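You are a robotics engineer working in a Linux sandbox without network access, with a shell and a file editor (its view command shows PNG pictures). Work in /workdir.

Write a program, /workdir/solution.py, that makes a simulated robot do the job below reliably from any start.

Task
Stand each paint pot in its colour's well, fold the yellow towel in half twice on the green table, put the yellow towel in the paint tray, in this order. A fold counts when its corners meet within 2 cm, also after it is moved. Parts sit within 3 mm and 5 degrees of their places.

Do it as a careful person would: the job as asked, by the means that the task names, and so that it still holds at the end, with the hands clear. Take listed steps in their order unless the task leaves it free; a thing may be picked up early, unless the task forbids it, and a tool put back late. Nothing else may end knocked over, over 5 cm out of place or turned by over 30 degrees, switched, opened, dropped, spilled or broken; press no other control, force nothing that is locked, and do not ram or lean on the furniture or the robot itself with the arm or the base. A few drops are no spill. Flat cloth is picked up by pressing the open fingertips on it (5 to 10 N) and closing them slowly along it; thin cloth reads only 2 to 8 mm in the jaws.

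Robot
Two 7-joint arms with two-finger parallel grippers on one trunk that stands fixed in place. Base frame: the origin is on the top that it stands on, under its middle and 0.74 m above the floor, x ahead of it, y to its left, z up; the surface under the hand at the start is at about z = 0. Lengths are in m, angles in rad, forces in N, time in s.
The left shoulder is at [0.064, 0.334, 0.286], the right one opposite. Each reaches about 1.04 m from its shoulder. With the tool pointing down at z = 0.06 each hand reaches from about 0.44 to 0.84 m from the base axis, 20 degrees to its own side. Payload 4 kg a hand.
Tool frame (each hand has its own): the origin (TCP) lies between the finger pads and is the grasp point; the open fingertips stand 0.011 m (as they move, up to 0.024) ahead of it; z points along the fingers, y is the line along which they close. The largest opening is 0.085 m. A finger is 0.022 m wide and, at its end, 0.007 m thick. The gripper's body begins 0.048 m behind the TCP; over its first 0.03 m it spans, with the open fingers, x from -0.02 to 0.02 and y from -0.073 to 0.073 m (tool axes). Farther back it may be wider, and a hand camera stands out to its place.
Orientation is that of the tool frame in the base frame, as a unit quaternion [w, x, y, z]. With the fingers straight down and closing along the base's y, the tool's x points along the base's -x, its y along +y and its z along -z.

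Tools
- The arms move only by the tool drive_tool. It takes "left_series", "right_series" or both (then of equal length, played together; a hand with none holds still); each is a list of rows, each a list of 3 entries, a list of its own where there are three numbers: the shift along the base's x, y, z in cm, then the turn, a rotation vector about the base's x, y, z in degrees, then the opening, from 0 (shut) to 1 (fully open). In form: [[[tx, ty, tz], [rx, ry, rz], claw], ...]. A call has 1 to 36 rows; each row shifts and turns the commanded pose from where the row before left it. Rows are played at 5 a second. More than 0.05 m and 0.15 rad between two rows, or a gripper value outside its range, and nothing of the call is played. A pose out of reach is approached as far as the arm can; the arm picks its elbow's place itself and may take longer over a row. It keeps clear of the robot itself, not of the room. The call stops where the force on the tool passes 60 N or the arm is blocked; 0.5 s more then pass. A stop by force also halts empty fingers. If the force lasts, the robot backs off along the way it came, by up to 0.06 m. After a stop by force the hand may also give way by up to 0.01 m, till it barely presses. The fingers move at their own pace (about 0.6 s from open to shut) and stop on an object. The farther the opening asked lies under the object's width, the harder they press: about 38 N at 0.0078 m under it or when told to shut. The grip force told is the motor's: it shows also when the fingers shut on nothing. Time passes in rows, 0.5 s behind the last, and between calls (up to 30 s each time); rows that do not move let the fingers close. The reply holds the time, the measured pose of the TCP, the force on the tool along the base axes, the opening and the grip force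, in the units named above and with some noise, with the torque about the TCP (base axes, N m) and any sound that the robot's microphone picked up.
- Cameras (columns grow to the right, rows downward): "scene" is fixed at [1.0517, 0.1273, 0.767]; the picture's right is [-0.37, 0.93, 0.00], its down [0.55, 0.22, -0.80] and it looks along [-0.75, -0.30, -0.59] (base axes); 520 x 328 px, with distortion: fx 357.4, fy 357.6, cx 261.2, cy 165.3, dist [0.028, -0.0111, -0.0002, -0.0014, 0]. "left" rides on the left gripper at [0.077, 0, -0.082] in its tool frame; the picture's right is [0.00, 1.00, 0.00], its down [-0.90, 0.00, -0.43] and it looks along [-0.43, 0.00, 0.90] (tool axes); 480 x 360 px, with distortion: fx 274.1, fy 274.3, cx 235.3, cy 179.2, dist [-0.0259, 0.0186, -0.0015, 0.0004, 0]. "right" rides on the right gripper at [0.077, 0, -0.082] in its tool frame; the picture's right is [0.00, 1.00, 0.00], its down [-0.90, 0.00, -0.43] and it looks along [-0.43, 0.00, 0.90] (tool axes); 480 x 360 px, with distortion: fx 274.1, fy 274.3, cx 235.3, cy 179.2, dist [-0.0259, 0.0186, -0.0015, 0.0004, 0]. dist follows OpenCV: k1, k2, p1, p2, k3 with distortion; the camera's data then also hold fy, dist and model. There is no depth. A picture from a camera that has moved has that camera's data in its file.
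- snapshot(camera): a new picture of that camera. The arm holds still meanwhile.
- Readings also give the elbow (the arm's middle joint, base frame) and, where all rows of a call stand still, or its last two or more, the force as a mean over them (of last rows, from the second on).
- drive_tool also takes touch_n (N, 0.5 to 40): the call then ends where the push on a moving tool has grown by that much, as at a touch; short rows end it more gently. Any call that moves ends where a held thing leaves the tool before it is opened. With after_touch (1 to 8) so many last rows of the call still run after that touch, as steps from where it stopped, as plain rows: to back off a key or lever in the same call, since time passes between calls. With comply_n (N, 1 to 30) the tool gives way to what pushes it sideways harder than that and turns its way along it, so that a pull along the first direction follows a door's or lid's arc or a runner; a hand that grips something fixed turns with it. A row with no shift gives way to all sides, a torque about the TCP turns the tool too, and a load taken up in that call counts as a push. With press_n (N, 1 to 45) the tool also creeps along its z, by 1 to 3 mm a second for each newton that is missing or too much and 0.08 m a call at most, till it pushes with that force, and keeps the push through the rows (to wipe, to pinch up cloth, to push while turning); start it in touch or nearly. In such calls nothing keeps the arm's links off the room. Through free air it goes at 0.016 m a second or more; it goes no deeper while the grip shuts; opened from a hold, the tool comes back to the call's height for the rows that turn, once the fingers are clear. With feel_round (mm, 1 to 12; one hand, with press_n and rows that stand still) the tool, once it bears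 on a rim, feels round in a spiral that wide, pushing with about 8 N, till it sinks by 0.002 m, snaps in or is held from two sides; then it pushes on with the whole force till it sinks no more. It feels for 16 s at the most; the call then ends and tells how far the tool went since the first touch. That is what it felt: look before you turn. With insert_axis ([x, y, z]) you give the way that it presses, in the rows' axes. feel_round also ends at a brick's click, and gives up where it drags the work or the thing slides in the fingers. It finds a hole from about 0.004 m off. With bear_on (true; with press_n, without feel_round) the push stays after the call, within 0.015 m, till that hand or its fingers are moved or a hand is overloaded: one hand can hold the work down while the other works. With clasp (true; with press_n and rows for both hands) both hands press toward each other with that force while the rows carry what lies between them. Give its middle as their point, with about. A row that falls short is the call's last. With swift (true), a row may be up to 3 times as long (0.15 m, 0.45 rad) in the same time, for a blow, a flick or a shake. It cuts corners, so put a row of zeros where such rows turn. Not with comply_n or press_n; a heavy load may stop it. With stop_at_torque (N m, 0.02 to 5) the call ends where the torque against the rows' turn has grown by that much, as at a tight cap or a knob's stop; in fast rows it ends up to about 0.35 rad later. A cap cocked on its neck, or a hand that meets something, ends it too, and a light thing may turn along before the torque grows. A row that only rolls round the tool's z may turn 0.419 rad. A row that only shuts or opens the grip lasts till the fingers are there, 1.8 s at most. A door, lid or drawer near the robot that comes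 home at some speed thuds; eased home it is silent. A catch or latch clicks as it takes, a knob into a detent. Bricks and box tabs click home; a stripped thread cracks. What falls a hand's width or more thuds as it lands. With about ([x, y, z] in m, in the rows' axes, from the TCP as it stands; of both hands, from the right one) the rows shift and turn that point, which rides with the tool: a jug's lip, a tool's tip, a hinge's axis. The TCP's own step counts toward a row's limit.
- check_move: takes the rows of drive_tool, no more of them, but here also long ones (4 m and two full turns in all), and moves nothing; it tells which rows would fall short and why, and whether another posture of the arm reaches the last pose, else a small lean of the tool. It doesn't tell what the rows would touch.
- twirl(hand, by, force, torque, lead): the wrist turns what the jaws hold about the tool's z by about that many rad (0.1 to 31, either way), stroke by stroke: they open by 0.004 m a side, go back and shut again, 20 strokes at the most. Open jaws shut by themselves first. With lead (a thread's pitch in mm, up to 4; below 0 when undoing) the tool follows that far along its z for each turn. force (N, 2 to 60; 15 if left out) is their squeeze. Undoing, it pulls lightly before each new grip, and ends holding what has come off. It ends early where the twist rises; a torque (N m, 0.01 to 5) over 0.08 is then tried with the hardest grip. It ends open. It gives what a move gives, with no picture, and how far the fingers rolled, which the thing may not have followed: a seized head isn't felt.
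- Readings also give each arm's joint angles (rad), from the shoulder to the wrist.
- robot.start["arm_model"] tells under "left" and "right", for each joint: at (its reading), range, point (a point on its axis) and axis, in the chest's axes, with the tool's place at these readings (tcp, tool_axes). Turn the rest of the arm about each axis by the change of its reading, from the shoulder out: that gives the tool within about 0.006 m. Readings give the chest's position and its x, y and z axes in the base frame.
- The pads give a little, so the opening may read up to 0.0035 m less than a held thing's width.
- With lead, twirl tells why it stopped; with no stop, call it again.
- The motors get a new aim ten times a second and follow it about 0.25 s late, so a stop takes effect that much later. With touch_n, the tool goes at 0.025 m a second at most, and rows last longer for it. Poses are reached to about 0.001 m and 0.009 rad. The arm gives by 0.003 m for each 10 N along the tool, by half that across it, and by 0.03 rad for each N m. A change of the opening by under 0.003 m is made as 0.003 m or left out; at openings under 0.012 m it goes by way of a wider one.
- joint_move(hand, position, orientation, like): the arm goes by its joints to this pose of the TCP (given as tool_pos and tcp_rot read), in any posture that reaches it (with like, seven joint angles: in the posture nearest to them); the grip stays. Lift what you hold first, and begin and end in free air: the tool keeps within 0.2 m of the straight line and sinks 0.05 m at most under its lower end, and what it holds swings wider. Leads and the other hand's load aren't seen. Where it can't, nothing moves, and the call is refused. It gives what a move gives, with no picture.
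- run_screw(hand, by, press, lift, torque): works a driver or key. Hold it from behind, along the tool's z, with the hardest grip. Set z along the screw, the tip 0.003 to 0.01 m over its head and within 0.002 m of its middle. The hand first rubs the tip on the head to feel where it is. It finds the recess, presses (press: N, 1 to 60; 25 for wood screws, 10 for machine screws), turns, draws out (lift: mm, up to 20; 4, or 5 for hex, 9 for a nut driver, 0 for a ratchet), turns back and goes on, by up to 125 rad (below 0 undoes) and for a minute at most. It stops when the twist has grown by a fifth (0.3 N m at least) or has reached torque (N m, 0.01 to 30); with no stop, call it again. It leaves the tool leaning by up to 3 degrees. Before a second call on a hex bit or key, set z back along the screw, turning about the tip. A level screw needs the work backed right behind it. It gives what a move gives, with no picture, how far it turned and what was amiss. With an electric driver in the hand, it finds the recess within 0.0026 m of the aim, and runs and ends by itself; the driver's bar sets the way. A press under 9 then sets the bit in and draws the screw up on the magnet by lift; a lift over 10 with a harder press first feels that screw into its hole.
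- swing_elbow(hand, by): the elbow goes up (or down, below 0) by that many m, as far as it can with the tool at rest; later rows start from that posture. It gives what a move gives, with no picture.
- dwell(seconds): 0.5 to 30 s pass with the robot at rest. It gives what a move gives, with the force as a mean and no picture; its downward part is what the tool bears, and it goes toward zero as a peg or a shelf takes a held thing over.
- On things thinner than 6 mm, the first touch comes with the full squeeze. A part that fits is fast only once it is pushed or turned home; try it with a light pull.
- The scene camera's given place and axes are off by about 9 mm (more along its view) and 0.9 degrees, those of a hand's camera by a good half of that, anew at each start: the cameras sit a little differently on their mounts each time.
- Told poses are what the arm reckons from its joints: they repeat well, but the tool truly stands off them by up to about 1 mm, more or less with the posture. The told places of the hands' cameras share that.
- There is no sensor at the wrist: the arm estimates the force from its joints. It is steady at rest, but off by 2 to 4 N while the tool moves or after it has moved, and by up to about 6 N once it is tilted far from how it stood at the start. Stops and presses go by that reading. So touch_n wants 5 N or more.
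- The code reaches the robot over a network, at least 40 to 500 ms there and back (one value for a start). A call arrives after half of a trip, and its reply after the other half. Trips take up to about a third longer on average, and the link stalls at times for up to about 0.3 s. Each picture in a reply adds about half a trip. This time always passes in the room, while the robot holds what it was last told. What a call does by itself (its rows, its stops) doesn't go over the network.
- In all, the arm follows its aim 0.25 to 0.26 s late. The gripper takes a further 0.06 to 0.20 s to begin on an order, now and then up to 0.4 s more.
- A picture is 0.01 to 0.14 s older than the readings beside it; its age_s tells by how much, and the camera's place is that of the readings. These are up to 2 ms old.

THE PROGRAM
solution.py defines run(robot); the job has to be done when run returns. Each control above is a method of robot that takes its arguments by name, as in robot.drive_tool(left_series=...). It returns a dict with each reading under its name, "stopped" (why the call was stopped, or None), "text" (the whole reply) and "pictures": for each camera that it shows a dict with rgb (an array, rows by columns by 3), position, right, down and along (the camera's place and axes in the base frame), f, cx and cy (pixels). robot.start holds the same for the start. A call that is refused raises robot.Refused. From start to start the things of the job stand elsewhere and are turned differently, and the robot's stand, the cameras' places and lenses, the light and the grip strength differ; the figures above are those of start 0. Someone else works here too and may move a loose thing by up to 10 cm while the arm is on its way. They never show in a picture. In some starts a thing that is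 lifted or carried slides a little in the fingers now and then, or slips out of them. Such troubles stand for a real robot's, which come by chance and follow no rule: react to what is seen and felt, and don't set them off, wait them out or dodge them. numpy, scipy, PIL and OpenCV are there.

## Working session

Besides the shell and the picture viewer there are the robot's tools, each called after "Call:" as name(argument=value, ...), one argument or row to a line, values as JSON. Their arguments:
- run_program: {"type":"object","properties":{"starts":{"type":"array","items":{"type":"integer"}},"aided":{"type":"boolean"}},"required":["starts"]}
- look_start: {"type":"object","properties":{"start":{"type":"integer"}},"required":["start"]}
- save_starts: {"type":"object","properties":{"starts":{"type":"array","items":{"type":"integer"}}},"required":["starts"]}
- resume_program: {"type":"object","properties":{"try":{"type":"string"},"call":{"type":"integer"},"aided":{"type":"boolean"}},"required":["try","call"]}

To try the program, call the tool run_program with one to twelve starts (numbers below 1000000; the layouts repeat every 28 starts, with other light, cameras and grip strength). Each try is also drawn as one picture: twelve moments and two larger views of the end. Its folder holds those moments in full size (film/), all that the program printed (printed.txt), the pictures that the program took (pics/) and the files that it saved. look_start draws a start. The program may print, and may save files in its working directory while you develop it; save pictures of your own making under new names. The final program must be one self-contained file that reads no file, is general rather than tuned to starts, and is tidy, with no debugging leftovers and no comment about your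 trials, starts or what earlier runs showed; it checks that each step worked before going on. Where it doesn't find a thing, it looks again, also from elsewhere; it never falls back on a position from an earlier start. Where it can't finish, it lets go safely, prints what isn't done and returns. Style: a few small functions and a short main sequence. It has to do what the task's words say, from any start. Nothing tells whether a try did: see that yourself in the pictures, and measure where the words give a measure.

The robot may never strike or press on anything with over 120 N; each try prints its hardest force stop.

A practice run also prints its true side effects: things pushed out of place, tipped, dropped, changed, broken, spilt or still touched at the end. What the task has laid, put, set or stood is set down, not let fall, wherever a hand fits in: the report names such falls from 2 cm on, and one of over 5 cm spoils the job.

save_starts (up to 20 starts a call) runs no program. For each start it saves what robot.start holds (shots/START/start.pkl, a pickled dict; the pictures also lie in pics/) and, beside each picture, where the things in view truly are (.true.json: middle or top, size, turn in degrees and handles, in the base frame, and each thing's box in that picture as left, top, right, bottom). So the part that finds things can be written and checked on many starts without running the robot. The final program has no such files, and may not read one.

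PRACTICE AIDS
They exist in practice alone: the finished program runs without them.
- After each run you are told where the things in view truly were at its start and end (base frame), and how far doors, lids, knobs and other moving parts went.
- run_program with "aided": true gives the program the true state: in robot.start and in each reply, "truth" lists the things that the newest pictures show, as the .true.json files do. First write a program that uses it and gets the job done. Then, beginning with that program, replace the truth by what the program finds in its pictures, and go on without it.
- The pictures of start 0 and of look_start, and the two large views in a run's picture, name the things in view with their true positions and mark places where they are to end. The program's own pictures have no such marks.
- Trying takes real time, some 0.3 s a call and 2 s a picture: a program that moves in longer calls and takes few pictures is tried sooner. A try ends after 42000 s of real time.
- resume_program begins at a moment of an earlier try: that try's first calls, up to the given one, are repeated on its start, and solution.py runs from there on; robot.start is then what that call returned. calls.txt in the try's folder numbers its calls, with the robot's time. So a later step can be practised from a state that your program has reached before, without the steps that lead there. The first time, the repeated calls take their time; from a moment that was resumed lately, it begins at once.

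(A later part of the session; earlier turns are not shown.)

Call:
run_program(
  starts=[30,32,35,38,40,41,44,45,46,48,49,50],
  aided=true,
)

```text
start 30: the program ran to its end; ended at 702 s after 325 calls; force stops 0; side effects: none; picture: runs/018_start30/film.png
truly, at the start (base frame, m): yellow paint pot middle [0.399, -0.194, 0.024], turned -98.0 degrees; orange paint pot middle [0.343, -0.354, 0.024], turned -127.0 degrees; red paint pot middle [0.205, 0.041, 0.024], turned 32.0 degrees; pink paint pot middle [0.067, -0.205, 0.024], turned 121.0 degrees; purple paint pot middle [0.273, -0.142, 0.024], turned 60.0 degrees; blue paint pot middle [0.138, 0.034, 0.024], turned -170.0 degrees; teal paint pot middle [0.435, -0.259, 0.024], turned 132.0 degrees; green paint pot middle [0.153, -0.227, 0.024], turned 94.0 degrees; black paint pot middle [0.077, -0.124, 0.024], turned -140.0 degrees; yellow towel middle [0.322, 0.134, 0.021], its own corners [[0.27, 0.015, 0.001], [0.369, 0.112, 0.001], [0.316, 0.27, 0.001], [0.267, 0.038, 0.001]], 25% lying open; green table top [0.151, 0.2, 0.0], turned -90.0 degrees; paint tray top [0.286, 0.535, 0.005], turned 90.0 degrees; paint tray middle [0.286, 0.51, 0.013], turned 90.0 degrees
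truly, at the end (base frame, m): yellow paint pot middle [0.437, 0.408, 0.029], turned -40.0 degrees; orange paint pot middle [0.399, 0.409, 0.029], turned 83.0 degrees; red paint pot middle [0.361, 0.409, 0.029], turned 80.0 degrees; pink paint pot middle [0.322, 0.409, 0.029], turned 106.0 degrees; purple paint pot middle [0.284, 0.409, 0.029], turned 118.0 degrees; blue paint pot middle [0.246, 0.409, 0.029], turned -126.0 degrees; teal paint pot middle [0.208, 0.409, 0.029], turned 87.0 degrees; green paint pot middle [0.17, 0.409, 0.029], turned 113.0 degrees; black paint pot middle [0.132, 0.409, 0.029], turned -98.0 degrees; yellow towel middle [0.301, 0.53, 0.01], its own corners [[0.389, 0.603, 0.008], [0.399, 0.598, 0.006], [0.394, 0.596, 0.011], [0.389, 0.599, 0.01]], 26% lying open; green table top [0.151, 0.2, 0.0], turned -90.0 degrees; paint tray top [0.285, 0.535, 0.005], turned 90.0 degrees; paint tray middle [0.285, 0.51, 0.013], turned 90.0 degrees
t=702 spread 11

start 32: the program ran to its end; ended at 1100 s after 718 calls; force stops 0; side effects: none; picture: runs/018_start32/film.png
truly, at the start (base frame, m): yellow paint pot middle [0.165, -0.624, 0.024], turned 162.0 degrees; orange paint pot middle [0.369, -0.354, 0.024], turned 168.0 degrees; red paint pot middle [0.298, -0.61, 0.024], turned -13.0 degrees; pink paint pot middle [0.169, -0.542, 0.024], turned 104.0 degrees; purple paint pot middle [0.358, -0.698, 0.024], turned -123.0 degrees; blue paint pot middle [0.361, -0.499, 0.024], turned 37.0 degrees; teal paint pot middle [0.445, -0.515, 0.024], turned -4.0 degrees; green paint pot middle [0.072, -0.687, 0.024], turned 151.0 degrees; black paint pot middle [0.301, -0.46, 0.024], turned -82.0 degrees; yellow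 towel middle [0.206, -0.203, 0.021], its own corners [[0.163, -0.323, 0.001], [0.256, -0.227, 0.001], [0.224, -0.072, 0.001], [0.086, -0.245, 0.001]], 26% lying open; paint tray top [0.286, 0.135, 0.005], turned 90.0 degrees; paint tray middle [0.286, 0.11, 0.013], turned 90.0 degrees
truly, at the end (base frame, m): yellow paint pot middle [0.439, 0.009, 0.029], turned -122.0 degrees; orange paint pot middle [0.401, 0.008, 0.029], turned 168.0 degrees; red paint pot middle [0.363, 0.008, 0.029], turned 30.0 degrees; pink paint pot middle [0.325, 0.009, 0.029], turned 168.0 degrees; purple paint pot middle [0.287, 0.007, 0.029], turned -80.0 degrees; blue paint pot middle [0.248, 0.009, 0.029], turned 66.0 degrees; teal paint pot middle [0.211, 0.008, 0.029], turned 81.0 degrees; green paint pot middle [0.173, 0.007, 0.029], turned -119.0 degrees; black paint pot middle [0.135, 0.007, 0.029], turned -52.0 degrees; yellow towel middle [0.321, -0.221, 0.004], its own corners [[0.175, -0.385, 0.001], [0.453, -0.369, 0.003], [0.485, -0.075, 0.001], [0.139, -0.095, 0.001]], 78% lying open; green table top [0.151, -0.2, 0.0], turned -90.0 degrees; paint tray middle [0.286, 0.109, 0.013], turned 90.0 degrees
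time up
t=1100 spread 438

start 35: the program ran to its end; ended at 1107 s after 635 calls; force stops 0; side effects: none; picture: runs/018_start35/film.png
truly, at the start (base frame, m): yellow paint pot middle [0.456, -0.402, 0.024], turned 132.0 degrees; orange paint pot middle [0.391, -0.58, 0.024], turned 8.0 degrees; red paint pot middle [0.372, -0.352, 0.024], turned -24.0 degrees; pink paint pot middle [0.249, -0.689, 0.024], turned 37.0 degrees; purple paint pot middle [0.338, -0.469, 0.024], turned 146.0 degrees; blue paint pot middle [0.16, -0.522, 0.024], turned -79.0 degrees; teal paint pot middle [0.038, -0.58, 0.024], turned -91.0 degrees; green paint pot middle [0.046, -0.694, 0.024], turned -173.0 degrees; black paint pot middle [0.163, -0.365, 0.024], turned 161.0 degrees; yellow towel middle [0.258, -0.259, 0.021], its own corners [[0.228, -0.379, 0.001], [0.316, -0.27, 0.001], [0.281, -0.14, 0.001], [0.169, -0.27, 0.001]], 24% lying open; green table top [0.151, -0.2, 0.0], turned -90.0 degrees; paint tray top [0.286, 0.135, 0.005], turned 90.0 degrees; paint tray middle [0.286, 0.11, 0.013], turned 90.0 degrees
truly, at the end (base frame, m): yellow paint pot middle [0.44, 0.011, 0.029], turned 147.0 degrees; orange paint pot middle [0.402, 0.011, 0.029], turned 39.0 degrees; red paint pot middle [0.364, 0.011, 0.029], turned -24.0 degrees; pink paint pot middle [0.326, 0.011, 0.029], turned 98.0 degrees; purple paint pot middle [0.288, 0.011, 0.029], turned 176.0 degrees; blue paint pot middle [0.25, 0.011, 0.029], turned -20.0 degrees; teal paint pot middle [0.212, 0.011, 0.029], turned 0.0 degrees; green paint pot middle [0.173, 0.011, 0.029], turned -83.0 degrees; black paint pot middle [0.135, 0.01, 0.029], turned 147.0 degrees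; yellow towel middle [0.32, -0.22, 0.004], its own corners [[0.535, -0.143, -0.036], [0.169, -0.062, 0.001], [0.109, -0.311, 0.001], [0.392, -0.332, 0.001]], 80% lying open; green table top [0.151, -0.2, 0.0], turned -90.0 degrees; paint tray top [0.287, 0.137, 0.005], turned 90.0 degrees; paint tray middle [0.287, 0.112, 0.013], turned 90.0 degrees
time up
t=1106 spread 459

start 38: the program ran to its end; ended at 563 s after 294 calls; force stops 0; side effects: none; picture: runs/018_start38/film.png
truly, at the start (base frame, m): yellow paint pot middle [0.242, -0.597, 0.024], turned 34.0 degrees; orange paint pot middle [0.449, -0.527, 0.024], turned -44.0 degrees; red paint pot middle [0.449, -0.462, 0.024], turned 117.0 degrees; pink paint pot middle [0.343, -0.46, 0.024], turned 173.0 degrees; purple paint pot middle [0.181, -0.547, 0.024], turned 69.0 degrees; blue paint pot middle [0.123, -0.653, 0.024], turned -117.0 degrees; teal paint pot middle [0.41, -0.602, 0.024], turned -2.0 degrees; green paint pot middle [0.108, -0.434, 0.024], turned -154.0 degrees; black paint pot middle [0.393, -0.709, 0.024], turned -19.0 degrees; yellow towel middle [0.272, -0.275, 0.023], its own corners [[0.292, -0.394, 0.001], [0.327, -0.255, 0.001], [0.206, -0.165, 0.001], [0.199, -0.353, 0.001]], 26% lying open; green table top [0.151, -0.2, 0.0], turned -90.0 degrees; paint tray top [0.286, 0.135, 0.005], turned 90.0 degrees; paint tray middle [0.286, 0.11, 0.013], turned 90.0 degrees
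truly, at the end (base frame, m): yellow paint pot middle [0.437, 0.009, 0.029], turned 95.0 degrees; orange paint pot middle [0.399, 0.01, 0.029], turned -13.0 degrees; red paint pot middle [0.361, 0.009, 0.029], turned 162.0 degrees; pink paint pot middle [0.323, 0.01, 0.029], turned -157.0 degrees; purple paint pot middle [0.285, 0.009, 0.029], turned 129.0 degrees; blue paint pot middle [0.247, 0.01, 0.029], turned -42.0 degrees; teal paint pot middle [0.209, 0.009, 0.029], turned 44.0 degrees; green paint pot middle [0.171, 0.009, 0.029], turned -79.0 degrees; black paint pot middle [0.133, 0.01, 0.029], turned 26.0 degrees; yellow towel middle [0.287, 0.134, 0.009], its own corners [[0.375, 0.209, 0.007], [0.383, 0.2, 0.006], [0.39, 0.19, 0.008], [0.389, 0.191, 0.007]], 27% lying open; green table top [0.151, -0.2, 0.0], turned -90.0 degrees; paint tray top [0.285, 0.136, 0.005], turned 90.0 degrees
t=563 spread 24

start 40: the program ran to its end; ended at 1173 s after 360 calls; force stops 0; side effects: none; picture: runs/018_start40/film.png
truly, at the start (base frame, m): yellow paint pot middle [0.132, 0.147, 0.024], turned -177.0 degrees; orange paint pot middle [-0.151, -0.059, 0.024], turned -40.0 degrees; red paint pot middle [0.081, -0.134, 0.024], turned -30.0 degrees; pink paint pot middle [-0.014, 0.159, 0.024], turned 13.0 degrees; purple paint pot middle [0.169, -0.135, 0.024], turned -24.0 degrees; blue paint pot middle [0.046, 0.208, 0.024], turned 103.0 degrees; teal paint pot middle [0.117, -0.064, 0.024], turned 70.0 degrees; green paint pot middle [0.37, -0.029, 0.024], turned 44.0 degrees; black paint pot middle [0.128, -0.207, 0.024], turned 159.0 degrees; yellow towel middle [0.276, 0.181, 0.019], its own corners [[0.232, 0.052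, 0.001], [0.322, 0.146, 0.001], [0.285, 0.294, 0.002], [0.181, 0.122, 0.001]], 28% lying open; paint tray top [0.58, 0.388, 0.005], turned 45.0 degrees; paint tray middle [0.563, 0.371, 0.013], turned 45.0 degrees
truly, at the end (base frame, m): yellow paint pot middle [0.594, 0.192, 0.029], turned -179.0 degrees; orange paint pot middle [-0.153, -0.056, 0.024], turned -41.0 degrees; red paint pot middle [0.541, 0.246, 0.029], turned 15.0 degrees; pink paint pot middle [0.513, 0.274, 0.029], turned 120.0 degrees; purple paint pot middle [0.487, 0.3, 0.029], turned 3.0 degrees; blue paint pot middle [0.46, 0.328, 0.029], turned 129.0 degrees; teal paint pot middle [0.433, 0.355, 0.029], turned 100.0 degrees; green paint pot middle [0.407, 0.382, 0.029], turned 34.0 degrees; black paint pot middle [0.38, 0.41, 0.029], turned 161.0 degrees; yellow towel middle [0.276, 0.181, 0.019], its own corners [[0.232, 0.052, 0.001], [0.322, 0.146, 0.001], [0.285, 0.294, 0.002], [0.181, 0.122, 0.001]], 28% lying open; green table top [0.248, 0.247, 0.0], turned -135.0 degrees; paint tray top [0.577, 0.389, 0.005], turned 45.0 degrees; paint tray middle [0.559, 0.372, 0.013], turned 45.0 degrees; folded orange shirt middle [-0.277, -0.459, 0.031], turned 46.0 degrees
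time up

start 41: the program ran to its end; ended at 651 s after 325 calls; force stops 0; side effects: none; picture: runs/018_start41/film.png
truly, at the start (base frame, m): yellow paint pot middle [0.373, -0.307, 0.024], turned 126.0 degrees; orange paint pot middle [0.149, -0.303, 0.024], turned -83.0 degrees; red paint pot middle [0.207, -0.6, 0.024], turned -80.0 degrees; pink paint pot middle [0.361, -0.431, 0.024], turned 70.0 degrees; purple paint pot middle [0.293, -0.627, 0.024], turned 77.0 degrees; blue paint pot middle [0.286, -0.325, 0.024], turned -170.0 degrees; teal paint pot middle [0.444, -0.555, 0.024], turned 140.0 degrees; green paint pot middle [0.172, -0.531, 0.024], turned -155.0 degrees; black paint pot middle [0.0, -0.554, 0.024], turned 89.0 degrees; yellow towel middle [0.207, -0.152, 0.022], its own corners [[0.244, -0.279, 0.001], [0.255, -0.134, 0.001], [0.157, -0.035, 0.001], [0.094, -0.2, 0.001]], 23% lying open; paint tray top [0.286, 0.185, 0.005], turned 90.0 degrees; paint tray middle [0.286, 0.16, 0.013], turned 90.0 degrees; folded orange shirt middle [0.279, -1.02, 0.031], turned 91.0 degrees; folded orange shirt middle [0.276, -1.024, 0.01], turned 89.0 degrees
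truly, at the end (base frame, m): yellow paint pot middle [0.438, 0.06, 0.029], turned 126.0 degrees; orange paint pot middle [0.399, 0.059, 0.029], turned -99.0 degrees; red paint pot middle [0.362, 0.059, 0.029], turned -20.0 degrees; pink paint pot middle [0.324, 0.059, 0.029], turned 84.0 degrees; purple paint pot middle [0.286, 0.059, 0.029], turned 120.0 degrees; blue paint pot middle [0.247, 0.06, 0.029], turned -95.0 degrees; teal paint pot middle [0.209, 0.059, 0.029], turned 170.0 degrees; green paint pot middle [0.171, 0.059, 0.029], turned -95.0 degrees; black paint pot middle [0.133, 0.059, 0.029], turned -153.0 degrees; yellow towel middle [0.297, 0.181, 0.009], its own corners [[0.394, 0.244, 0.011], [0.39, 0.251, 0.008], [0.39, 0.251, 0.007], [0.394, 0.248, 0.006]], 26% lying open; green table top [0.151, -0.15, 0.0], turned -90.0 degrees; paint tray top [0.286, 0.185, 0.005], turned 90.0 degrees
t=651 spread 9

start 44: the program ran to its end; ended at 456 s after 247 calls; force stops 0; side effects: none; picture: runs/018_start44/film.png
truly, at the start (base frame, m): yellow paint pot middle [0.186, -0.617, 0.024], turned 92.0 degrees; orange paint pot middle [0.37, -0.363, 0.024], turned -106.0 degrees; red paint pot middle [0.301, -0.406, 0.024], turned 176.0 degrees; pink paint pot middle [0.383, -0.457, 0.024], turned 177.0 degrees; purple paint pot middle [0.221, -0.558, 0.024], turned -30.0 degrees; blue paint pot middle [0.023, -0.421, 0.024], turned 109.0 degrees; teal paint pot middle [0.183, -0.438, 0.024], turned -168.0 degrees; green paint pot middle [0.302, -0.713, 0.024], turned 73.0 degrees; black paint pot middle [0.429, -0.717, 0.024], turned -79.0 degrees; yellow towel middle [0.261, -0.227, 0.018], its own corners [[0.311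, -0.35, 0.001], [0.325, -0.22, 0.001], [0.221, -0.122, 0.001], [0.174, -0.295, 0.001]], 28% lying open; green table top [0.151, -0.2, 0.0], turned -90.0 degrees; paint tray top [0.286, 0.135, 0.005], turned 90.0 degrees; paint tray middle [0.286, 0.11, 0.013], turned 90.0 degrees; folded orange shirt middle [0.279, -1.07, 0.031], turned 91.0 degrees; folded orange shirt middle [0.276, -1.074, 0.01], turned 89.0 degrees
truly, at the end (base frame, m): yellow paint pot middle [0.439, 0.009, 0.029], turned 153.0 degrees; orange paint pot middle [0.401, 0.009, 0.029], turned -106.0 degrees; red paint pot middle [0.363, 0.009, 0.029], turned -169.0 degrees; pink paint pot middle [0.324, 0.009, 0.029], turned -168.0 degrees; purple paint pot middle [0.286, 0.009, 0.029], turned 30.0 degrees; blue paint pot middle [0.248, 0.009, 0.029], turned -146.0 degrees; teal paint pot middle [0.21, 0.009, 0.029], turned -63.0 degrees; green paint pot middle [0.173, 0.009, 0.029], turned 133.0 degrees; black paint pot middle [0.135, 0.009, 0.029], turned -34.0 degrees; yellow towel middle [0.341, -0.269, 0.001], its own corners [[0.483, -0.465, 0.001], [0.492, -0.137, 0.001], [0.197, -0.129, 0.002], [0.19, -0.457, 0.001]], 92% lying open; green table top [0.151, -0.2, 0.0], turned -90.0 degrees; paint tray top [0.286, 0.135, 0.005], turned 90.0 degrees
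Not done: the towel; the towel is not folded twice and laid in the tray.
t=456 spread 441

start 45: the program ran to its end; ended at 1111 s after 731 calls; force stops 0; side effects: none; picture: runs/018_start45/film.png
truly, at the start (base frame, m): yellow paint pot middle [0.432, -0.476, 0.024], turned -138.0 degrees; orange paint pot middle [0.293, -0.686, 0.024], turned 152.0 degrees; red paint pot middle [0.391, -0.407, 0.024], turned -112.0 degrees; pink paint pot middle [0.222, -0.436, 0.024], turned -3.0 degrees; purple paint pot middle [0.452, -0.536, 0.024], turned -98.0 degrees; blue paint pot middle [0.212, -0.549, 0.024], turned 28.0 degrees; teal paint pot middle [0.381, -0.673, 0.024], turned 38.0 degrees; green paint pot middle [0.108, -0.412, 0.024], turned 160.0 degrees; black paint pot middle [0.189, -0.689, 0.024], turned -28.0 degrees; yellow towel middle [0.217, -0.186, 0.02], its own corners [[0.19, -0.313, 0.001], [0.269, -0.195, 0.001], [0.199, -0.067, 0.001], [0.114, -0.241, 0.001]], 26% lying open; paint tray top [0.286, 0.135, 0.005], turned 90.0 degrees; folded orange shirt middle [0.279, -1.07, 0.031], turned 91.0 degrees; paint tray middle [0.286, 0.11, 0.013], turned 90.0 degrees; folded orange shirt middle [0.276, -1.074, 0.01], turned 89.0 degrees
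truly, at the end (base frame, m): yellow paint pot middle [0.438, 0.008, 0.029], turned -123.0 degrees; orange paint pot middle [0.399, 0.008, 0.029], turned -149.0 degrees; red paint pot middle [0.361, 0.008, 0.029], turned -99.0 degrees; pink paint pot middle [0.323, 0.008, 0.029], turned 27.0 degrees; purple paint pot middle [0.285, 0.008, 0.029], turned -65.0 degrees; blue paint pot middle [0.247, 0.008, 0.029], turned 118.0 degrees; teal paint pot middle [0.21, 0.008, 0.029], turned 81.0 degrees; green paint pot middle [0.171, 0.008, 0.029], turned -136.0 degrees; black paint pot middle [0.133, 0.009, 0.029], turned 46.0 degrees; yellow towel middle [0.322, -0.23, 0.004], its own corners [[0.173, -0.403, 0.001], [0.418, -0.368, 0.001], [0.514, -0.091, -0.004], [0.153, -0.128, 0.001]], 81% lying open; green table top [0.151, -0.2, 0.0], turned -90.0 degrees; paint tray top [0.285, 0.135, 0.005], turned 90.0 degrees; paint tray middle [0.285, 0.11, 0.013], turned 90.0 degrees
time up
t=1111 spread 462

start 46: the program ran to its end; ended at 670 s after 278 calls; force stops 0; side effects: none; picture: runs/018_start46/film.png
truly, at the start (base frame, m): yellow paint pot middle [0.463, 0.013, 0.024], turned 107.0 degrees; orange paint pot middle [0.333, -0.206, 0.024], turned -74.0 degrees; red paint pot middle [0.351, -0.323, 0.024], turned -22.0 degrees; pink paint pot middle [0.312, -0.002, 0.024], turned -76.0 degrees; purple paint pot middle [0.415, -0.155, 0.024], turned -97.0 degrees; blue paint pot middle [0.218, -0.249, 0.024], turned -122.0 degrees; teal paint pot middle [0.236, -0.137, 0.024], turned -5.0 degrees; green paint pot middle [0.094, 0.056, 0.024], turned -47.0 degrees; black paint pot middle [0.134, -0.056, 0.024], turned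 -104.0 degrees; yellow towel middle [0.307, 0.124, 0.023], its own corners [[0.267, 0.007, 0.001], [0.355, 0.106, 0.001], [0.307, 0.251, 0.001], [0.201, 0.105, 0.001]], 25% lying open; green table top [0.151, 0.2, 0.0], turned -90.0 degrees; paint tray top [0.286, 0.535, 0.005], turned 90.0 degrees; paint tray middle [0.286, 0.51, 0.013], turned 90.0 degrees
truly, at the end (base frame, m): yellow paint pot middle [0.436, 0.408, 0.029], turned 152.0 degrees; orange paint pot middle [0.398, 0.409, 0.029], turned -15.0 degrees; red paint pot middle [0.36, 0.408, 0.029], turned -67.0 degrees; pink paint pot middle [0.322, 0.408, 0.029], turned -1.0 degrees; purple paint pot middle [0.284, 0.408, 0.029], turned -37.0 degrees; blue paint pot middle [0.245, 0.408, 0.029], turned -92.0 degrees; teal paint pot middle [0.207, 0.408, 0.029], turned 70.0 degrees; green paint pot middle [0.17, 0.408, 0.029], turned -46.0 degrees; black paint pot middle [0.131, 0.409, 0.029], turned -29.0 degrees; yellow towel middle [0.297, 0.529, 0.009], its own corners [[0.384, 0.6, 0.008], [0.386, 0.598, 0.007], [0.392, 0.593, 0.011], [0.389, 0.6, 0.012]], 27% lying open; green table top [0.151, 0.2, 0.0], turned -90.0 degrees; paint tray top [0.284, 0.534, 0.005], turned 90.0 degrees; folded orange shirt middle [0.279, -0.67, 0.031], turned 91.0 degrees; folded orange shirt middle [0.276, -0.674, 0.01], turned 89.0 degrees; paint tray middle [0.284, 0.509, 0.013], turned 90.0 degrees
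t=670 spread 11

start 48: the program ran to its end; ended at 1119 s after 538 calls; force stops 0; side effects: none; picture: runs/018_start48/film.png
truly, at the start (base frame, m): yellow paint pot middle [0.444, -0.589, 0.024], turned -153.0 degrees; orange paint pot middle [0.174, -0.543, 0.024], turned -76.0 degrees; red paint pot middle [0.2, -0.636, 0.024], turned -115.0 degrees; pink paint pot middle [0.248, -0.545, 0.024], turned 5.0 degrees; purple paint pot middle [0.364, -0.67, 0.024], turned 89.0 degrees; blue paint pot middle [0.267, -0.436, 0.024], turned 30.0 degrees; teal paint pot middle [0.399, -0.364, 0.024], turned -42.0 degrees; green paint pot middle [0.198, -0.425, 0.024], turned -136.0 degrees; black paint pot middle [0.137, -0.618, 0.024], turned -102.0 degrees; yellow towel middle [0.212, -0.212, 0.019], its own corners [[0.162, -0.332, 0.001], [0.269, -0.232, 0.001], [0.218, -0.092, 0.001], [0.082, -0.201, 0.001]], 26% lying open; green table top [0.151, -0.2, 0.0], turned -90.0 degrees; paint tray top [0.286, 0.135, 0.005], turned 90.0 degrees; paint tray middle [0.286, 0.11, 0.013], turned 90.0 degrees
truly, at the end (base frame, m): yellow paint pot middle [0.437, 0.009, 0.029], turned -119.0 degrees; orange paint pot middle [0.4, 0.008, 0.029], turned -17.0 degrees; red paint pot middle [0.362, 0.009, 0.029], turned -59.0 degrees; pink paint pot middle [0.323, 0.009, 0.029], turned 50.0 degrees; purple paint pot middle [0.286, 0.009, 0.029], turned 134.0 degrees; blue paint pot middle [0.247, 0.009, 0.029], turned 61.0 degrees; teal paint pot middle [0.209, 0.009, 0.029], turned -42.0 degrees; green paint pot middle [0.172, 0.01, 0.029], turned 134.0 degrees; black paint pot middle [0.134, 0.009, 0.029], turned -27.0 degrees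; yellow towel middle [0.336, -0.278, 0.001], its own corners [[0.474, -0.477, 0.004], [0.488, -0.15, 0.001], [0.193, -0.134, 0.001], [0.18, -0.462, 0.001]], 92% lying open; green table top [0.151, -0.2, 0.0], turned -90.0 degrees; paint tray top [0.286, 0.135, 0.005], turned 90.0 degrees
Not done: the towel; the towel is not folded twice and laid in the tray.
t=1119 spread 443

start 49: the program ran to its end; ended at 618 s after 320 calls; force stops 0; side effects: none; picture: runs/018_start49/film.png
truly, at the start (base frame, m): yellow paint pot middle [0.179, -0.108, 0.024], turned 12.0 degrees; orange paint pot middle [0.443, -0.221, 0.024], turned -159.0 degrees; red paint pot middle [0.462, 0.071, 0.024], turned -84.0 degrees; pink paint pot middle [0.385, -0.013, 0.024], turned -84.0 degrees; purple paint pot middle [0.418, -0.092, 0.024], turned -82.0 degrees; blue paint pot middle [0.379, -0.255, 0.024], turned 47.0 degrees; teal paint pot middle [0.085, -0.171, 0.024], turned -162.0 degrees; green paint pot middle [0.264, -0.148, 0.024], turned 128.0 degrees; black paint pot middle [0.235, 0.009, 0.024], turned -148.0 degrees; yellow towel middle [0.262, 0.204, 0.02], its own corners [[0.226, 0.075, 0.001], [0.319, 0.185, 0.001], [0.283, 0.359, 0.001], [0.172, 0.17, 0.001]], 30% lying open; green table top [0.151, 0.2, 0.0], turned -90.0 degrees; paint tray top [0.286, 0.535, 0.005], turned 90.0 degrees; paint tray middle [0.286, 0.51, 0.013], turned 90.0 degrees
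truly, at the end (base frame, m): yellow paint pot middle [0.435, 0.408, 0.029], turned 86.0 degrees; orange paint pot middle [0.397, 0.408, 0.029], turned -100.0 degrees; red paint pot middle [0.36, 0.409, 0.029], turned -54.0 degrees; pink paint pot middle [0.321, 0.409, 0.029], turned -40.0 degrees; purple paint pot middle [0.283, 0.409, 0.029], turned -37.0 degrees; blue paint pot middle [0.245, 0.409, 0.029], turned -164.0 degrees; teal paint pot middle [0.207, 0.409, 0.029], turned -118.0 degrees; green paint pot middle [0.169, 0.409, 0.029], turned 143.0 degrees; black paint pot middle [0.131, 0.41, 0.029], turned -88.0 degrees; yellow towel middle [0.297, 0.527, 0.009], its own corners [[0.389, 0.588, 0.012], [0.387, 0.602, 0.008], [0.389, 0.597, 0.008], [0.39, 0.597, 0.006]], 26% lying open; green table top [0.151, 0.2, 0.0], turned -90.0 degrees; paint tray top [0.284, 0.535, 0.005], turned 90.0 degrees; folded orange shirt middle [0.279, -0.67, 0.031], turned 91.0 degrees; folded orange shirt middle [0.276, -0.674, 0.01], turned 89.0 degrees; paint tray middle [0.284, 0.51, 0.013], turned 90.0 degrees
t=618 spread 15

start 50: the program ran to its end; ended at 1106 s after 635 calls; force stops 0; side effects: none; picture: runs/018_start50/film.png
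truly, at the start (base frame, m): yellow paint pot middle [0.149, -0.632, 0.024], turned -43.0 degrees; orange paint pot middle [0.228, -0.404, 0.024], turned -146.0 degrees; red paint pot middle [0.439, -0.585, 0.024], turned -108.0 degrees; pink paint pot middle [0.209, -0.709, 0.024], turned -97.0 degrees; purple paint pot middle [0.398, -0.404, 0.024], turned 159.0 degrees; blue paint pot middle [0.269, -0.654, 0.024], turned 156.0 degrees; teal paint pot middle [0.238, -0.47, 0.024], turned -63.0 degrees; green paint pot middle [0.324, -0.561, 0.024], turned 30.0 degrees; black paint pot middle [0.171, -0.559, 0.024], turned 133.0 degrees; yellow towel middle [0.213, -0.246, 0.022], its own corners [[0.248, -0.372, 0.001], [0.202, -0.223, 0.001], [0.161, -0.114, 0.001], [0.102, -0.241, 0.001]], 24% lying open; green table top [0.151, -0.2, 0.0], turned -90.0 degrees; paint tray top [0.286, 0.135, 0.005], turned 90.0 degrees; paint tray middle [0.286, 0.11, 0.013], turned 90.0 degrees
truly, at the end (base frame, m): yellow paint pot middle [0.44, 0.011, 0.029], turned 32.0 degrees; orange paint pot middle [0.401, 0.01, 0.029], turned -71.0 degrees; red paint pot middle [0.364, 0.01, 0.029], turned -64.0 degrees; pink paint pot middle [0.326, 0.011, 0.029], turned -23.0 degrees; purple paint pot middle [0.287, 0.011, 0.029], turned 173.0 degrees; blue paint pot middle [0.249, 0.01, 0.029], turned -144.0 degrees; teal paint pot middle [0.211, 0.01, 0.029], turned -19.0 degrees; green paint pot middle [0.173, 0.01, 0.029], turned 75.0 degrees; black paint pot middle [0.135, 0.01, 0.029], turned -167.0 degrees; yellow towel middle [0.319, -0.224, 0.003], its own corners [[0.51, -0.08, 0.001], [0.121, -0.11, 0.002], [0.188, -0.398, 0.001], [0.464, -0.372, 0.001]], 86%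 lying open; green table top [0.151, -0.2, 0.0], turned -90.0 degrees; paint tray top [0.287, 0.136, 0.005], turned 90.0 degrees; paint tray middle [0.287, 0.111, 0.013], turned 90.0 degrees
time up
t=1106 spread 453
```

```bash
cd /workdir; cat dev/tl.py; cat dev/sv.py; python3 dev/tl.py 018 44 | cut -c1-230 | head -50
```

```text
import sys,re
def show(d,frm=0,to=1e9):
    t=0
    for l in open(d+'/log.txt'):
        l=l.rstrip()
        m=re.match(r'T (.*?) t=(\d+) (\[\[.*\]\]) 01 32: (\d+) (\d+) 03 12: (\d+) (\d+) diag (\d+) (\d+) top (\S+)',l)
        if m:
            t=int(m.group(2))
            if frm<=t<=to: print(m.group(1).replace('survey ','')[:10],t,m.group(3).replace(' ','').replace('],[',' ')[2:-2],'|',*m.groups()[3:7],end=' ' if 'survey' in l else '\n')
            continue
        if not frm<=t<=to: continue
        m=re.match(r'OUTLINE share (\S+) box \[(.*?)\] \[(.*?)\] folded (\S+) (\S+) hems (\S+) over (\[.*?\]) clean ?(.*)',l)
        if m: print('| sh',m.group(1),'sz',*[int(1000*float(x)) for x in m.group(3).split()],'ov',*[int(1000*x) for x in eval(m.group(7))],m.group(8).replace('False','F').replace('True','T').replace(' ',''))
        elif re.match(r'SCOOPED|AHEAD|RELEASE|PUT DOWN|TIMEUP|IN TRAY|>> (first|second|into|bring)|\w*Mishap',l): print('  ',l.replace(', ',',')[:150])
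if __name__=='__main__':
    for a in sys.argv[2:]:
        s,*r=a.split(':'); print('==',s); show('runs/%s_start%s'%(sys.argv[1],s),*map(int,r))
import sys; sys.path.insert(0,'dev')
from viz import *
def sheet(run,specs,out,n=6,res=0.002):
    ims=[]
    for sp in specs:
        s,a,b=sp.split(':')
        P=surveys('runs/%s_start%s'%(run,s),('','pull_apart','draw_over_edge','bring_to_edge','first_fold','ahead','second_fold','into_tray','haul_in'))
        ims+=[pair_ortho(x,y,res=res) for x,y in P[int(a):int(b)]]
    cv2.imwrite(out,grid(ims,n))
if __name__=='__main__': sheet(sys.argv[1],sys.argv[3:],'viz/'+sys.argv[2]+'.png')
== 44
 335 -191,-133,1 -176,-3,1 -280,96,1 -328,-77,1 | 131 179 148 143 | sh 0.26 sz 240 204 ov -175 -157 
   >> first_fold []
pull_apart 349 -48,-259,1 -107,-38,1 -226,14,1 -298,-174,1 | 229 201 264 129 | sh 0.44 sz 285 239 ov -91 -35 
draw_over_ 366 -18,-213,1 -9,35,1 -299,33,2 -312,-188,1 | 248 221 295 290 | sh 0.65 sz 307 264 ov -5 -15 [(-92,T),(87,F),F]
pull_apart 378 -31,-233,1 -24,88,1 -313,66,2 -320,-257,1 | 321 323 290 290 | sh 0.86 sz 298 378 ov -23 -33 [(-90,T),(89,T),F]
draw_over_ 394 -19,-248,1 -9,80,1 -304,89,2 -312,-239,1 | 328 328 293 295 | sh 0.93 sz 305 368 ov -7 -17 [(-90,T),(89,T),F]
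   >> bring_to_edge [-90.45471954345703,0,0.07]
   PUT DOWN ^^^^^^^^^^^
   RELEASE 0 [([-0.11,0.091,0.28],0.0848),([-0.11,-0.219,0.28],0.0853)]
release 394 -19,-248,1 -9,80,1 -304,89,2 -312,-239,1 | 328 328 293 295
bring_to_e 402 -19,-248,1 -9,80,1 -304,89,2 -312,-239,1 | 328 328 293 295 | sh 0.93 sz 304 368 ov -7 -17 [(-90,T),(89,T),F]
   >> first_fold []
   >> bring_to_edge [-90.83031463623047,0,0.07]
   PUT DOWN ^^^^^^^^^^^
   RELEASE 0 [([-0.11,0.092,0.281],0.0848),([-0.111,-0.218,0.28],0.0853)]
release 402 -19,-248,1 -9,80,1 -304,89,2 -312,-239,1 | 328 328 293 295
bring_to_e 408 -19,-248,1 -9,80,1 -304,89,2 -312,-239,1 | 328 328 293 295 | sh 0.92 sz 304 368 ov -7 -17 [(-90,T),(89,T),F]
   >> first_fold []
   >> bring_to_edge [-90.81265258789062,0,0.07]
   PUT DOWN ^^^^^^^^^^^
   RELEASE 0 [([-0.111,0.092,0.282],0.0853),([-0.11,-0.218,0.28],0.0853)]
release 408 -19,-248,1 -9,80,1 -304,89,2 -312,-239,1 | 328 328 293 295
bring_to_e 415 -19,-248,1 -9,80,1 -304,89,2 -312,-239,1 | 328 328 293 295 | sh 0.93 sz 304 368 ov -7 -17 [(-90,T),(89,T),F]
   >> first_fold []
   >> bring_to_edge [-90.79572296142578,0,0.07]
   PUT DOWN ^^^^^^^^^^^
   RELEASE 0 [([-0.11,0.092,0.281],0.0853),([-0.11,-0.218,0.279],0.0853)]
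release 415 -19,-248,1 -9,80,1 -304,89,2 -312,-239,1 | 328 328 293 295
bring_to_e 422 -19,-248,1 -9,80,1 -304,89,2 -312,-239,1 | 328 328 293 295 | sh 0.93 sz 304 368 ov -7 -17 [(-90,T),(89,T),F]
   >> first_fold []
   >> bring_to_edge [-90.83031463623047,0,0.07]
   PUT DOWN ^^^^^^^^^^^
   RELEASE 0 [([-0.111,0.091,0.281],0.0853),([-0.11,-0.218,0.279],0.0853)]
release 422 -19,-248,1 -9,80,1 -304,89,2 -312,-239,1 | 328 328 293 295
bring_to_e 429 -19,-248,1 -9,80,1 -304,89,2 -312,-239,1 | 328 328 293 295 | sh 0.93 sz 305 368 ov -7 -17 [(-90,T),(89,T),F]
   >> first_fold []
   >> bring_to_edge [-90.45471954345703,0,0.07]
   PUT DOWN ^^^^^^^^^^^
   RELEASE 0 [([-0.11,0.092,0.28],0.0853),([-0.11,-0.218,0.28],0.0848)]
release 429 -19,-248,1 -9,80,1 -304,89,2 -312,-239,1 | 328 328 293 295
bring_to_e 436 -19,-248,1 -9,80,1 -304,89,2 -312,-239,1 | 328 328 293 295 | sh 0.92 sz 304 366 ov -7 -17 [(-90,T),(89,T),F]
   >> first_fold []
   >> bring_to_edge [-90.85509490966797,0,0.07]
   PUT DOWN ^^^^^^^^^^^
   RELEASE 0 [([-0.11,0.091,0.281],0.0853),([-0.109,-0.218,0.28],0.0853)]
release 436 -19,-248,1 -9,80,1 -304,89,2 -312,-239,1 | 328 328 293 295
bring_to_e 443 -19,-248,1 -9,80,1 -304,89,2 -312,-239,1 | 328 328 293 295 | sh 0.93 sz 304 368 ov -7 -17 [(-90,T),(89,T),F]
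   >> first_fold []
   >> bring_to_edge [-90.80693054199219,0,0.07]
```

```bash
cd /workdir; python3 dev/sv.py 018 a 44:0:6 48:0:6 32:0:12 ; grep -m1 -A8 "PUT DOWN" runs/018_start44/log.txt | cut -c1-200; python3 dev/tl.py 018 48:0:700 32:0:720 | grep -v -E "RELEASE|^release" | cut -c1-190
```

```text
PUT DOWN ^^^^^^^^^^^
  File "solution.py", line 1783, in g
    r=f(*a,**k)
  File "solution.py", line 1643, in first_fold
    outline = bring_to_edge(bench, outline, yaw, 0, beyond)
  File "solution.py", line 1783, in g
    r=f(*a,**k)
  File "solution.py", line 1634, in bring_to_edge
    bench.shift(box, places)
== 48
 449 -338,-115,1 -232,-15,1 -281,137,2 -419,16,1 | 146 183 154 160 | sh 0.25 sz 226 204 ov -241 -205 
   >> first_fold []
pull_apart 465 -57,-308,1 -111,-91,1 -222,66,4 -240,-188,1 | 224 255 219 192 | sh 0.36 sz 188 422 ov -167 -19 
draw_over_ 483 -49,-275,1 -24,50,1 -314,64,1 -318,-200,1 | 326 264 280 291 | sh 0.81 sz 309 357 ov -23 -41 [(86,T),(-93,F),F]
pull_apart 497 -53,-254,1 -35,46,1 -323,54,1 -326,-252,1 | 300 306 273 288 | sh 0.83 sz 296 362 ov -33 -53 [(86,T),(-93,F),F]
draw_over_ 516 -26,-265,1 -10,60,1 -303,80,1 -305,-233,1 | 325 313 281 294 | sh 0.91 sz 306 362 ov -9 -23 [(87,T),(-92,F),F]
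pull_apart 532 -25,-264,1 -12,61,1 -301,91,1 -301,-212,1 | 325 303 281 290 | sh 0.87 sz 297 376 ov -11 -21 [(88,T),(-91,F),F]
draw_over_ 549 -45,-275,1 -13,51,1 -305,86,1 -336,-237,1 | 327 324 293 295 | sh 0.91 sz 306 365 ov -11 -39 [(-96,T),(83,T),F]
   >> bring_to_edge [-96.0090103149414,0,0.07]
   PUT DOWN ^^^^^^^^^^^
bring_to_e 559 -45,-275,1 -13,51,1 -305,86,1 -336,-237,1 | 327 324 293 295 | sh 0.91 sz 305 367 ov -11 -39 [(-95,T),(84,T),F]
   >> first_fold []
pull_apart 573 -27,-264,1 -16,54,1 -302,89,1 -317,-222,1 | 318 311 293 289 | sh 0.86 sz 297 374 ov -11 -23 [(87,T),(-92,F),F]
draw_over_ 592 -29,-262,5 -11,62,1 -305,83,1 -322,-244,1 | 324 327 294 295 | sh 0.92 sz 305 366 ov -11 -25 [(-92,T),(87,T),F]
pull_apart 606 -20,-222,5 -22,98,1 -307,63,1 -307,-246,1 | 320 309 288 287 | sh 0.85 sz 295 373 ov -23 -19 [(-88,T),(91,T),F]
draw_over_ 624 -26,-255,4 -9,72,1 -303,80,1 -318,-242,1 | 327 322 292 294 | sh 0.91 sz 306 362 ov -9 -21 [(-91,T),(88,T),F]
pull_apart 638 -24,-263,1 -11,65,1 -300,87,1 -315,-227,1 | 328 314 293 290 | sh 0.87 sz 297 375 ov -11 -19 [(-91,T),(88,T),F]
draw_over_ 656 -28,-257,4 -11,67,1 -307,84,1 -320,-242,1 | 324 326 292 296 | sh 0.92 sz 306 365 ov -11 -23 [(-92,T),(87,T),F]
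   >> bring_to_edge [-92.38594055175781,0,0.07]
   PUT DOWN ^^^^^^^^^^^
bring_to_e 665 -28,-257,4 -11,67,1 -307,84,1 -320,-242,1 | 324 326 292 296 | sh 0.92 sz 306 365 ov -11 -23 [(-92,T),(87,T),F]
   >> first_fold []
pull_apart 679 -24,-263,1 -12,64,1 -301,87,1 -315,-227,1 | 327 314 293 290 | sh 0.87 sz 299 374 ov -11 -19 [(-91,T),(88,T),F]
draw_over_ 698 -30,-260,4 -11,65,1 -306,85,1 -323,-241,1 | 325 326 294 296 | sh 0.92 sz 307 365 ov -11 -25 [(-93,T),(86,T),F]
== 32
 336 -339,-105,1 -246,-9,1 -277,146,1 -416,-27,1 | 134 221 110 158 | sh 0.24 sz 235 183 ov -245 -209 
   >> first_fold []
pull_apart 350 -54,-257,1 -170,-31,1 -283,133,1 -311,-164,1 | 254 298 274 199 | sh 0.44 sz 215 459 ov -235 -41 
draw_over_ 365 -30,-270,1 -136,-27,1 -295,99,1 -319,-226,1 | 265 326 293 203 | sh 0.62 sz 302 371 ov -17 -25 [(-92,T),(87,F),F]
pull_apart 379 -127,-216,1 10,-4,-45 -16,193,1 -223,61,1 | 257 245 293 204 | sh 0.54 sz 241 376 ov -11 -1 
draw_over_ 393 -296,-208,1 8,-187,-97 5,106,-76 -312,80,1 | 320 327 288 294 | sh 0.77 sz 317 299 ov 5 1 [(2,T),(-177,T),T]
   >> bring_to_edge [0,0]
bring_to_e 403 -303,-198,1 15,-145,-1 10,151,-11 -372,81,1 | 323 388 287 296 | sh 0.86 sz 385 316 ov 11 15 [(-170,T),(9,F),F]
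bring_to_e 414 -303,-198,1 -17,-154,2 12,139,-9 -372,81,1 | 290 388 287 295 | sh 0.84 sz 386 318 ov 13 -11 [(-170,T),(9,F),F]
bring_to_e 425 -303,-198,1 -34,-158,1 12,134,-6 -372,81,1 | 272 388 287 296 | sh 0.81 sz 386 319 ov 11 -27 [(-171,T),(8,F),F]
bring_to_e 436 -303,-198,1 -39,-159,2 11,133,-5 -372,81,1 | 267 387 287 296 | sh 0.81 sz 386 319 ov 11 -31 [(-171,T),(8,F),F]
bring_to_e 447 -303,-198,1 -47,-160,1 12,131,-5 -372,81,1 | 259 387 287 297 | sh 0.80 sz 385 318 ov 11 -39 [(-171,T),(8,F),F]
bring_to_e 457 -303,-198,1 -95,-154,3 8,124,-1 -372,81,1 | 213 383 287 296 | sh 0.74 sz 380 306 ov 7 -75 [(-166,T),(13,F),F]
bring_to_e 469 -313,-182,1 -166,-151,2 3,93,1 -377,101,1 | 150 380 290 298 | sh 0.68 sz 369 301 ov -3 -31 [(-167,T),(12,F),F]
   PUT DOWN bench,outline)
bring_to_e 475 -313,-182,1 -166,-151,2 3,93,1 -377,101,1 | 150 380 290 298 | sh 0.68 sz 370 300 ov -3 -41 [(-167,T),(12,F),F]
   >> first_fold []
pull_apart 487 -370,-134,1 -33,-262,3 14,18,-48 -309,141,1 | 361 350 281 288 | sh 0.87 sz 402 296 ov 13 -19 [(-20,F),(159,F),F]
draw_over_ 503 -368,-197,1 21,-236,-8 6,57,-45 -342,90,1 | 392 352 288 296 | sh 0.92 sz 391 304 ov 7 19 [(174,T),(-5,F),T]
   >> bring_to_edge [0,0]
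bring_to_e 513 -331,-190,1 25,-135,-18 7,158,-1 -366,90,1 | 361 378 282 294 | sh 0.88 sz 389 304 ov 11 15 [(8,F),(-171,F),T]
bring_to_e 523 -331,-190,1 -3,-149,3 10,148,-4 -366,90,1 | 331 380 282 297 | sh 0.86 sz 384 308 ov 11 1 [(7,F),(-172,F),T]
bring_to_e 533 -331,-190,1 -23,-151,3 9,145,-1 -366,90,1 | 311 378 282 298 | sh 0.83 sz 386 306 ov 9 -19 [(8,F),(-171,F),F]
bring_to_e 544 -331,-190,1 -36,-152,2 8,141,-1 -366,90,1 | 298 377 282 296 | sh 0.81 sz 383 307 ov 7 -31 [(-171,T),(8,F),F]
bring_to_e 554 -331,-190,1 -73,-152,1 4,135,0 -366,90,1 | 261 373 282 297 | sh 0.77 sz 386 302 ov 3 -63 [(9,F),(-170,F),F]
bring_to_e 564 -331,-190,1 -87,-153,4 6,127,0 -366,90,1 | 247 374 282 295 | sh 0.75 sz 389 296 ov 3 -75 [(9,T),(-170,F),F]
bring_to_e 574 -331,-190,1 -90,-153,5 8,125,-1 -366,90,1 | 244 376 282 295 | sh 0.75 sz 391 294 ov 7 -79 [(9,T),(-170,F),F]
   PUT DOWN bench,outline)
bring_to_e 581 -331,-190,1 -90,-153,5 8,125,-1 -366,90,1 | 244 376 282 295 | sh 0.75 sz 391 294 ov 5 -77 [(10,T),(-169,F),F]
   >> first_fold []
pull_apart 594 -360,-138,1 -40,-244,3 10,35,-57 -311,141,1 | 338 344 283 290 | sh 0.84 sz 385 302 ov 9 -23 [(-16,F),(163,F),F]
draw_over_ 609 -349,-206,1 22,-223,-40 6,71,-47 -338,83,1 | 374 348 289 295 | sh 0.88 sz 359 308 ov 7 5 [(-1,T),(178,T),T]
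   >> bring_to_edge [0,0]
bring_to_e 619 -314,-191,1 24,-136,-15 10,159,-9 -366,91,1 | 343 381 287 295 | sh 0.87 sz 379 309 ov 11 15 [(-170,T),(9,F),T]
bring_to_e 630 -315,-192,1 -25,-152,4 10,144,-3 -366,91,1 | 293 379 288 298 | sh 0.82 sz 378 312 ov 9 -19 [(-171,T),(8,F),F]
bring_to_e 642 -316,-192,1 -48,-154,2 6,139,0 -366,91,1 | 271 374 287 298 | sh 0.78 sz 375 306 ov 5 -41 [(-170,T),(9,F),F]
bring_to_e 654 -316,-192,1 -97,-149,6 -4,132,1 -366,91,1 | 223 364 287 296 | sh 0.71 sz 376 296 ov -7 -85 [(-167,T),(12,F),F]
bring_to_e 666 -244,-200,1 11,-70,-123 8,204,-20 -339,76,1 | 312 370 292 293 | sh 0.79 sz 373 303 ov 9 3 [(-160,T),(19,F),T]
bring_to_e 676 -328,-176,1 18,-151,0 10,145,-14 -374,111,1 | 347 385 291 296 | sh 0.91 sz 384 309 ov 11 17 [(-175,T),(4,F),T]
bring_to_e 687 -330,-175,1 -5,-151,3 11,147,-6 -374,112,1 | 326 386 290 299 | sh 0.88 sz 386 309 ov 13 -1 [(-175,T),(4,F),F]
   PUT DOWN bench,outline)
bring_to_e 693 -330,-175,1 -5,-151,3 11,147,-6 -374,112,1 | 326 386 290 299 | sh 0.88 sz 386 310 ov 13 -1 [(-175,T),(4,F),F]
   >> first_fold []
pull_apart 704 -396,-134,1 -28,-266,3 11,14,-53 -307,136,1 | 392 345 284 288 | sh 0.93 sz 397 299 ov 9 -19 [(160,T),(-19,F),F]
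draw_over_ 720 -389,-202,1 -2,-242,3 13,52,-15 -364,83,1 | 390 379 286 295 | sh 0.97 sz 395 300 ov 11 1 [(175,T),(-4,F),T]
   >> bring_to_edge [0,0]
```

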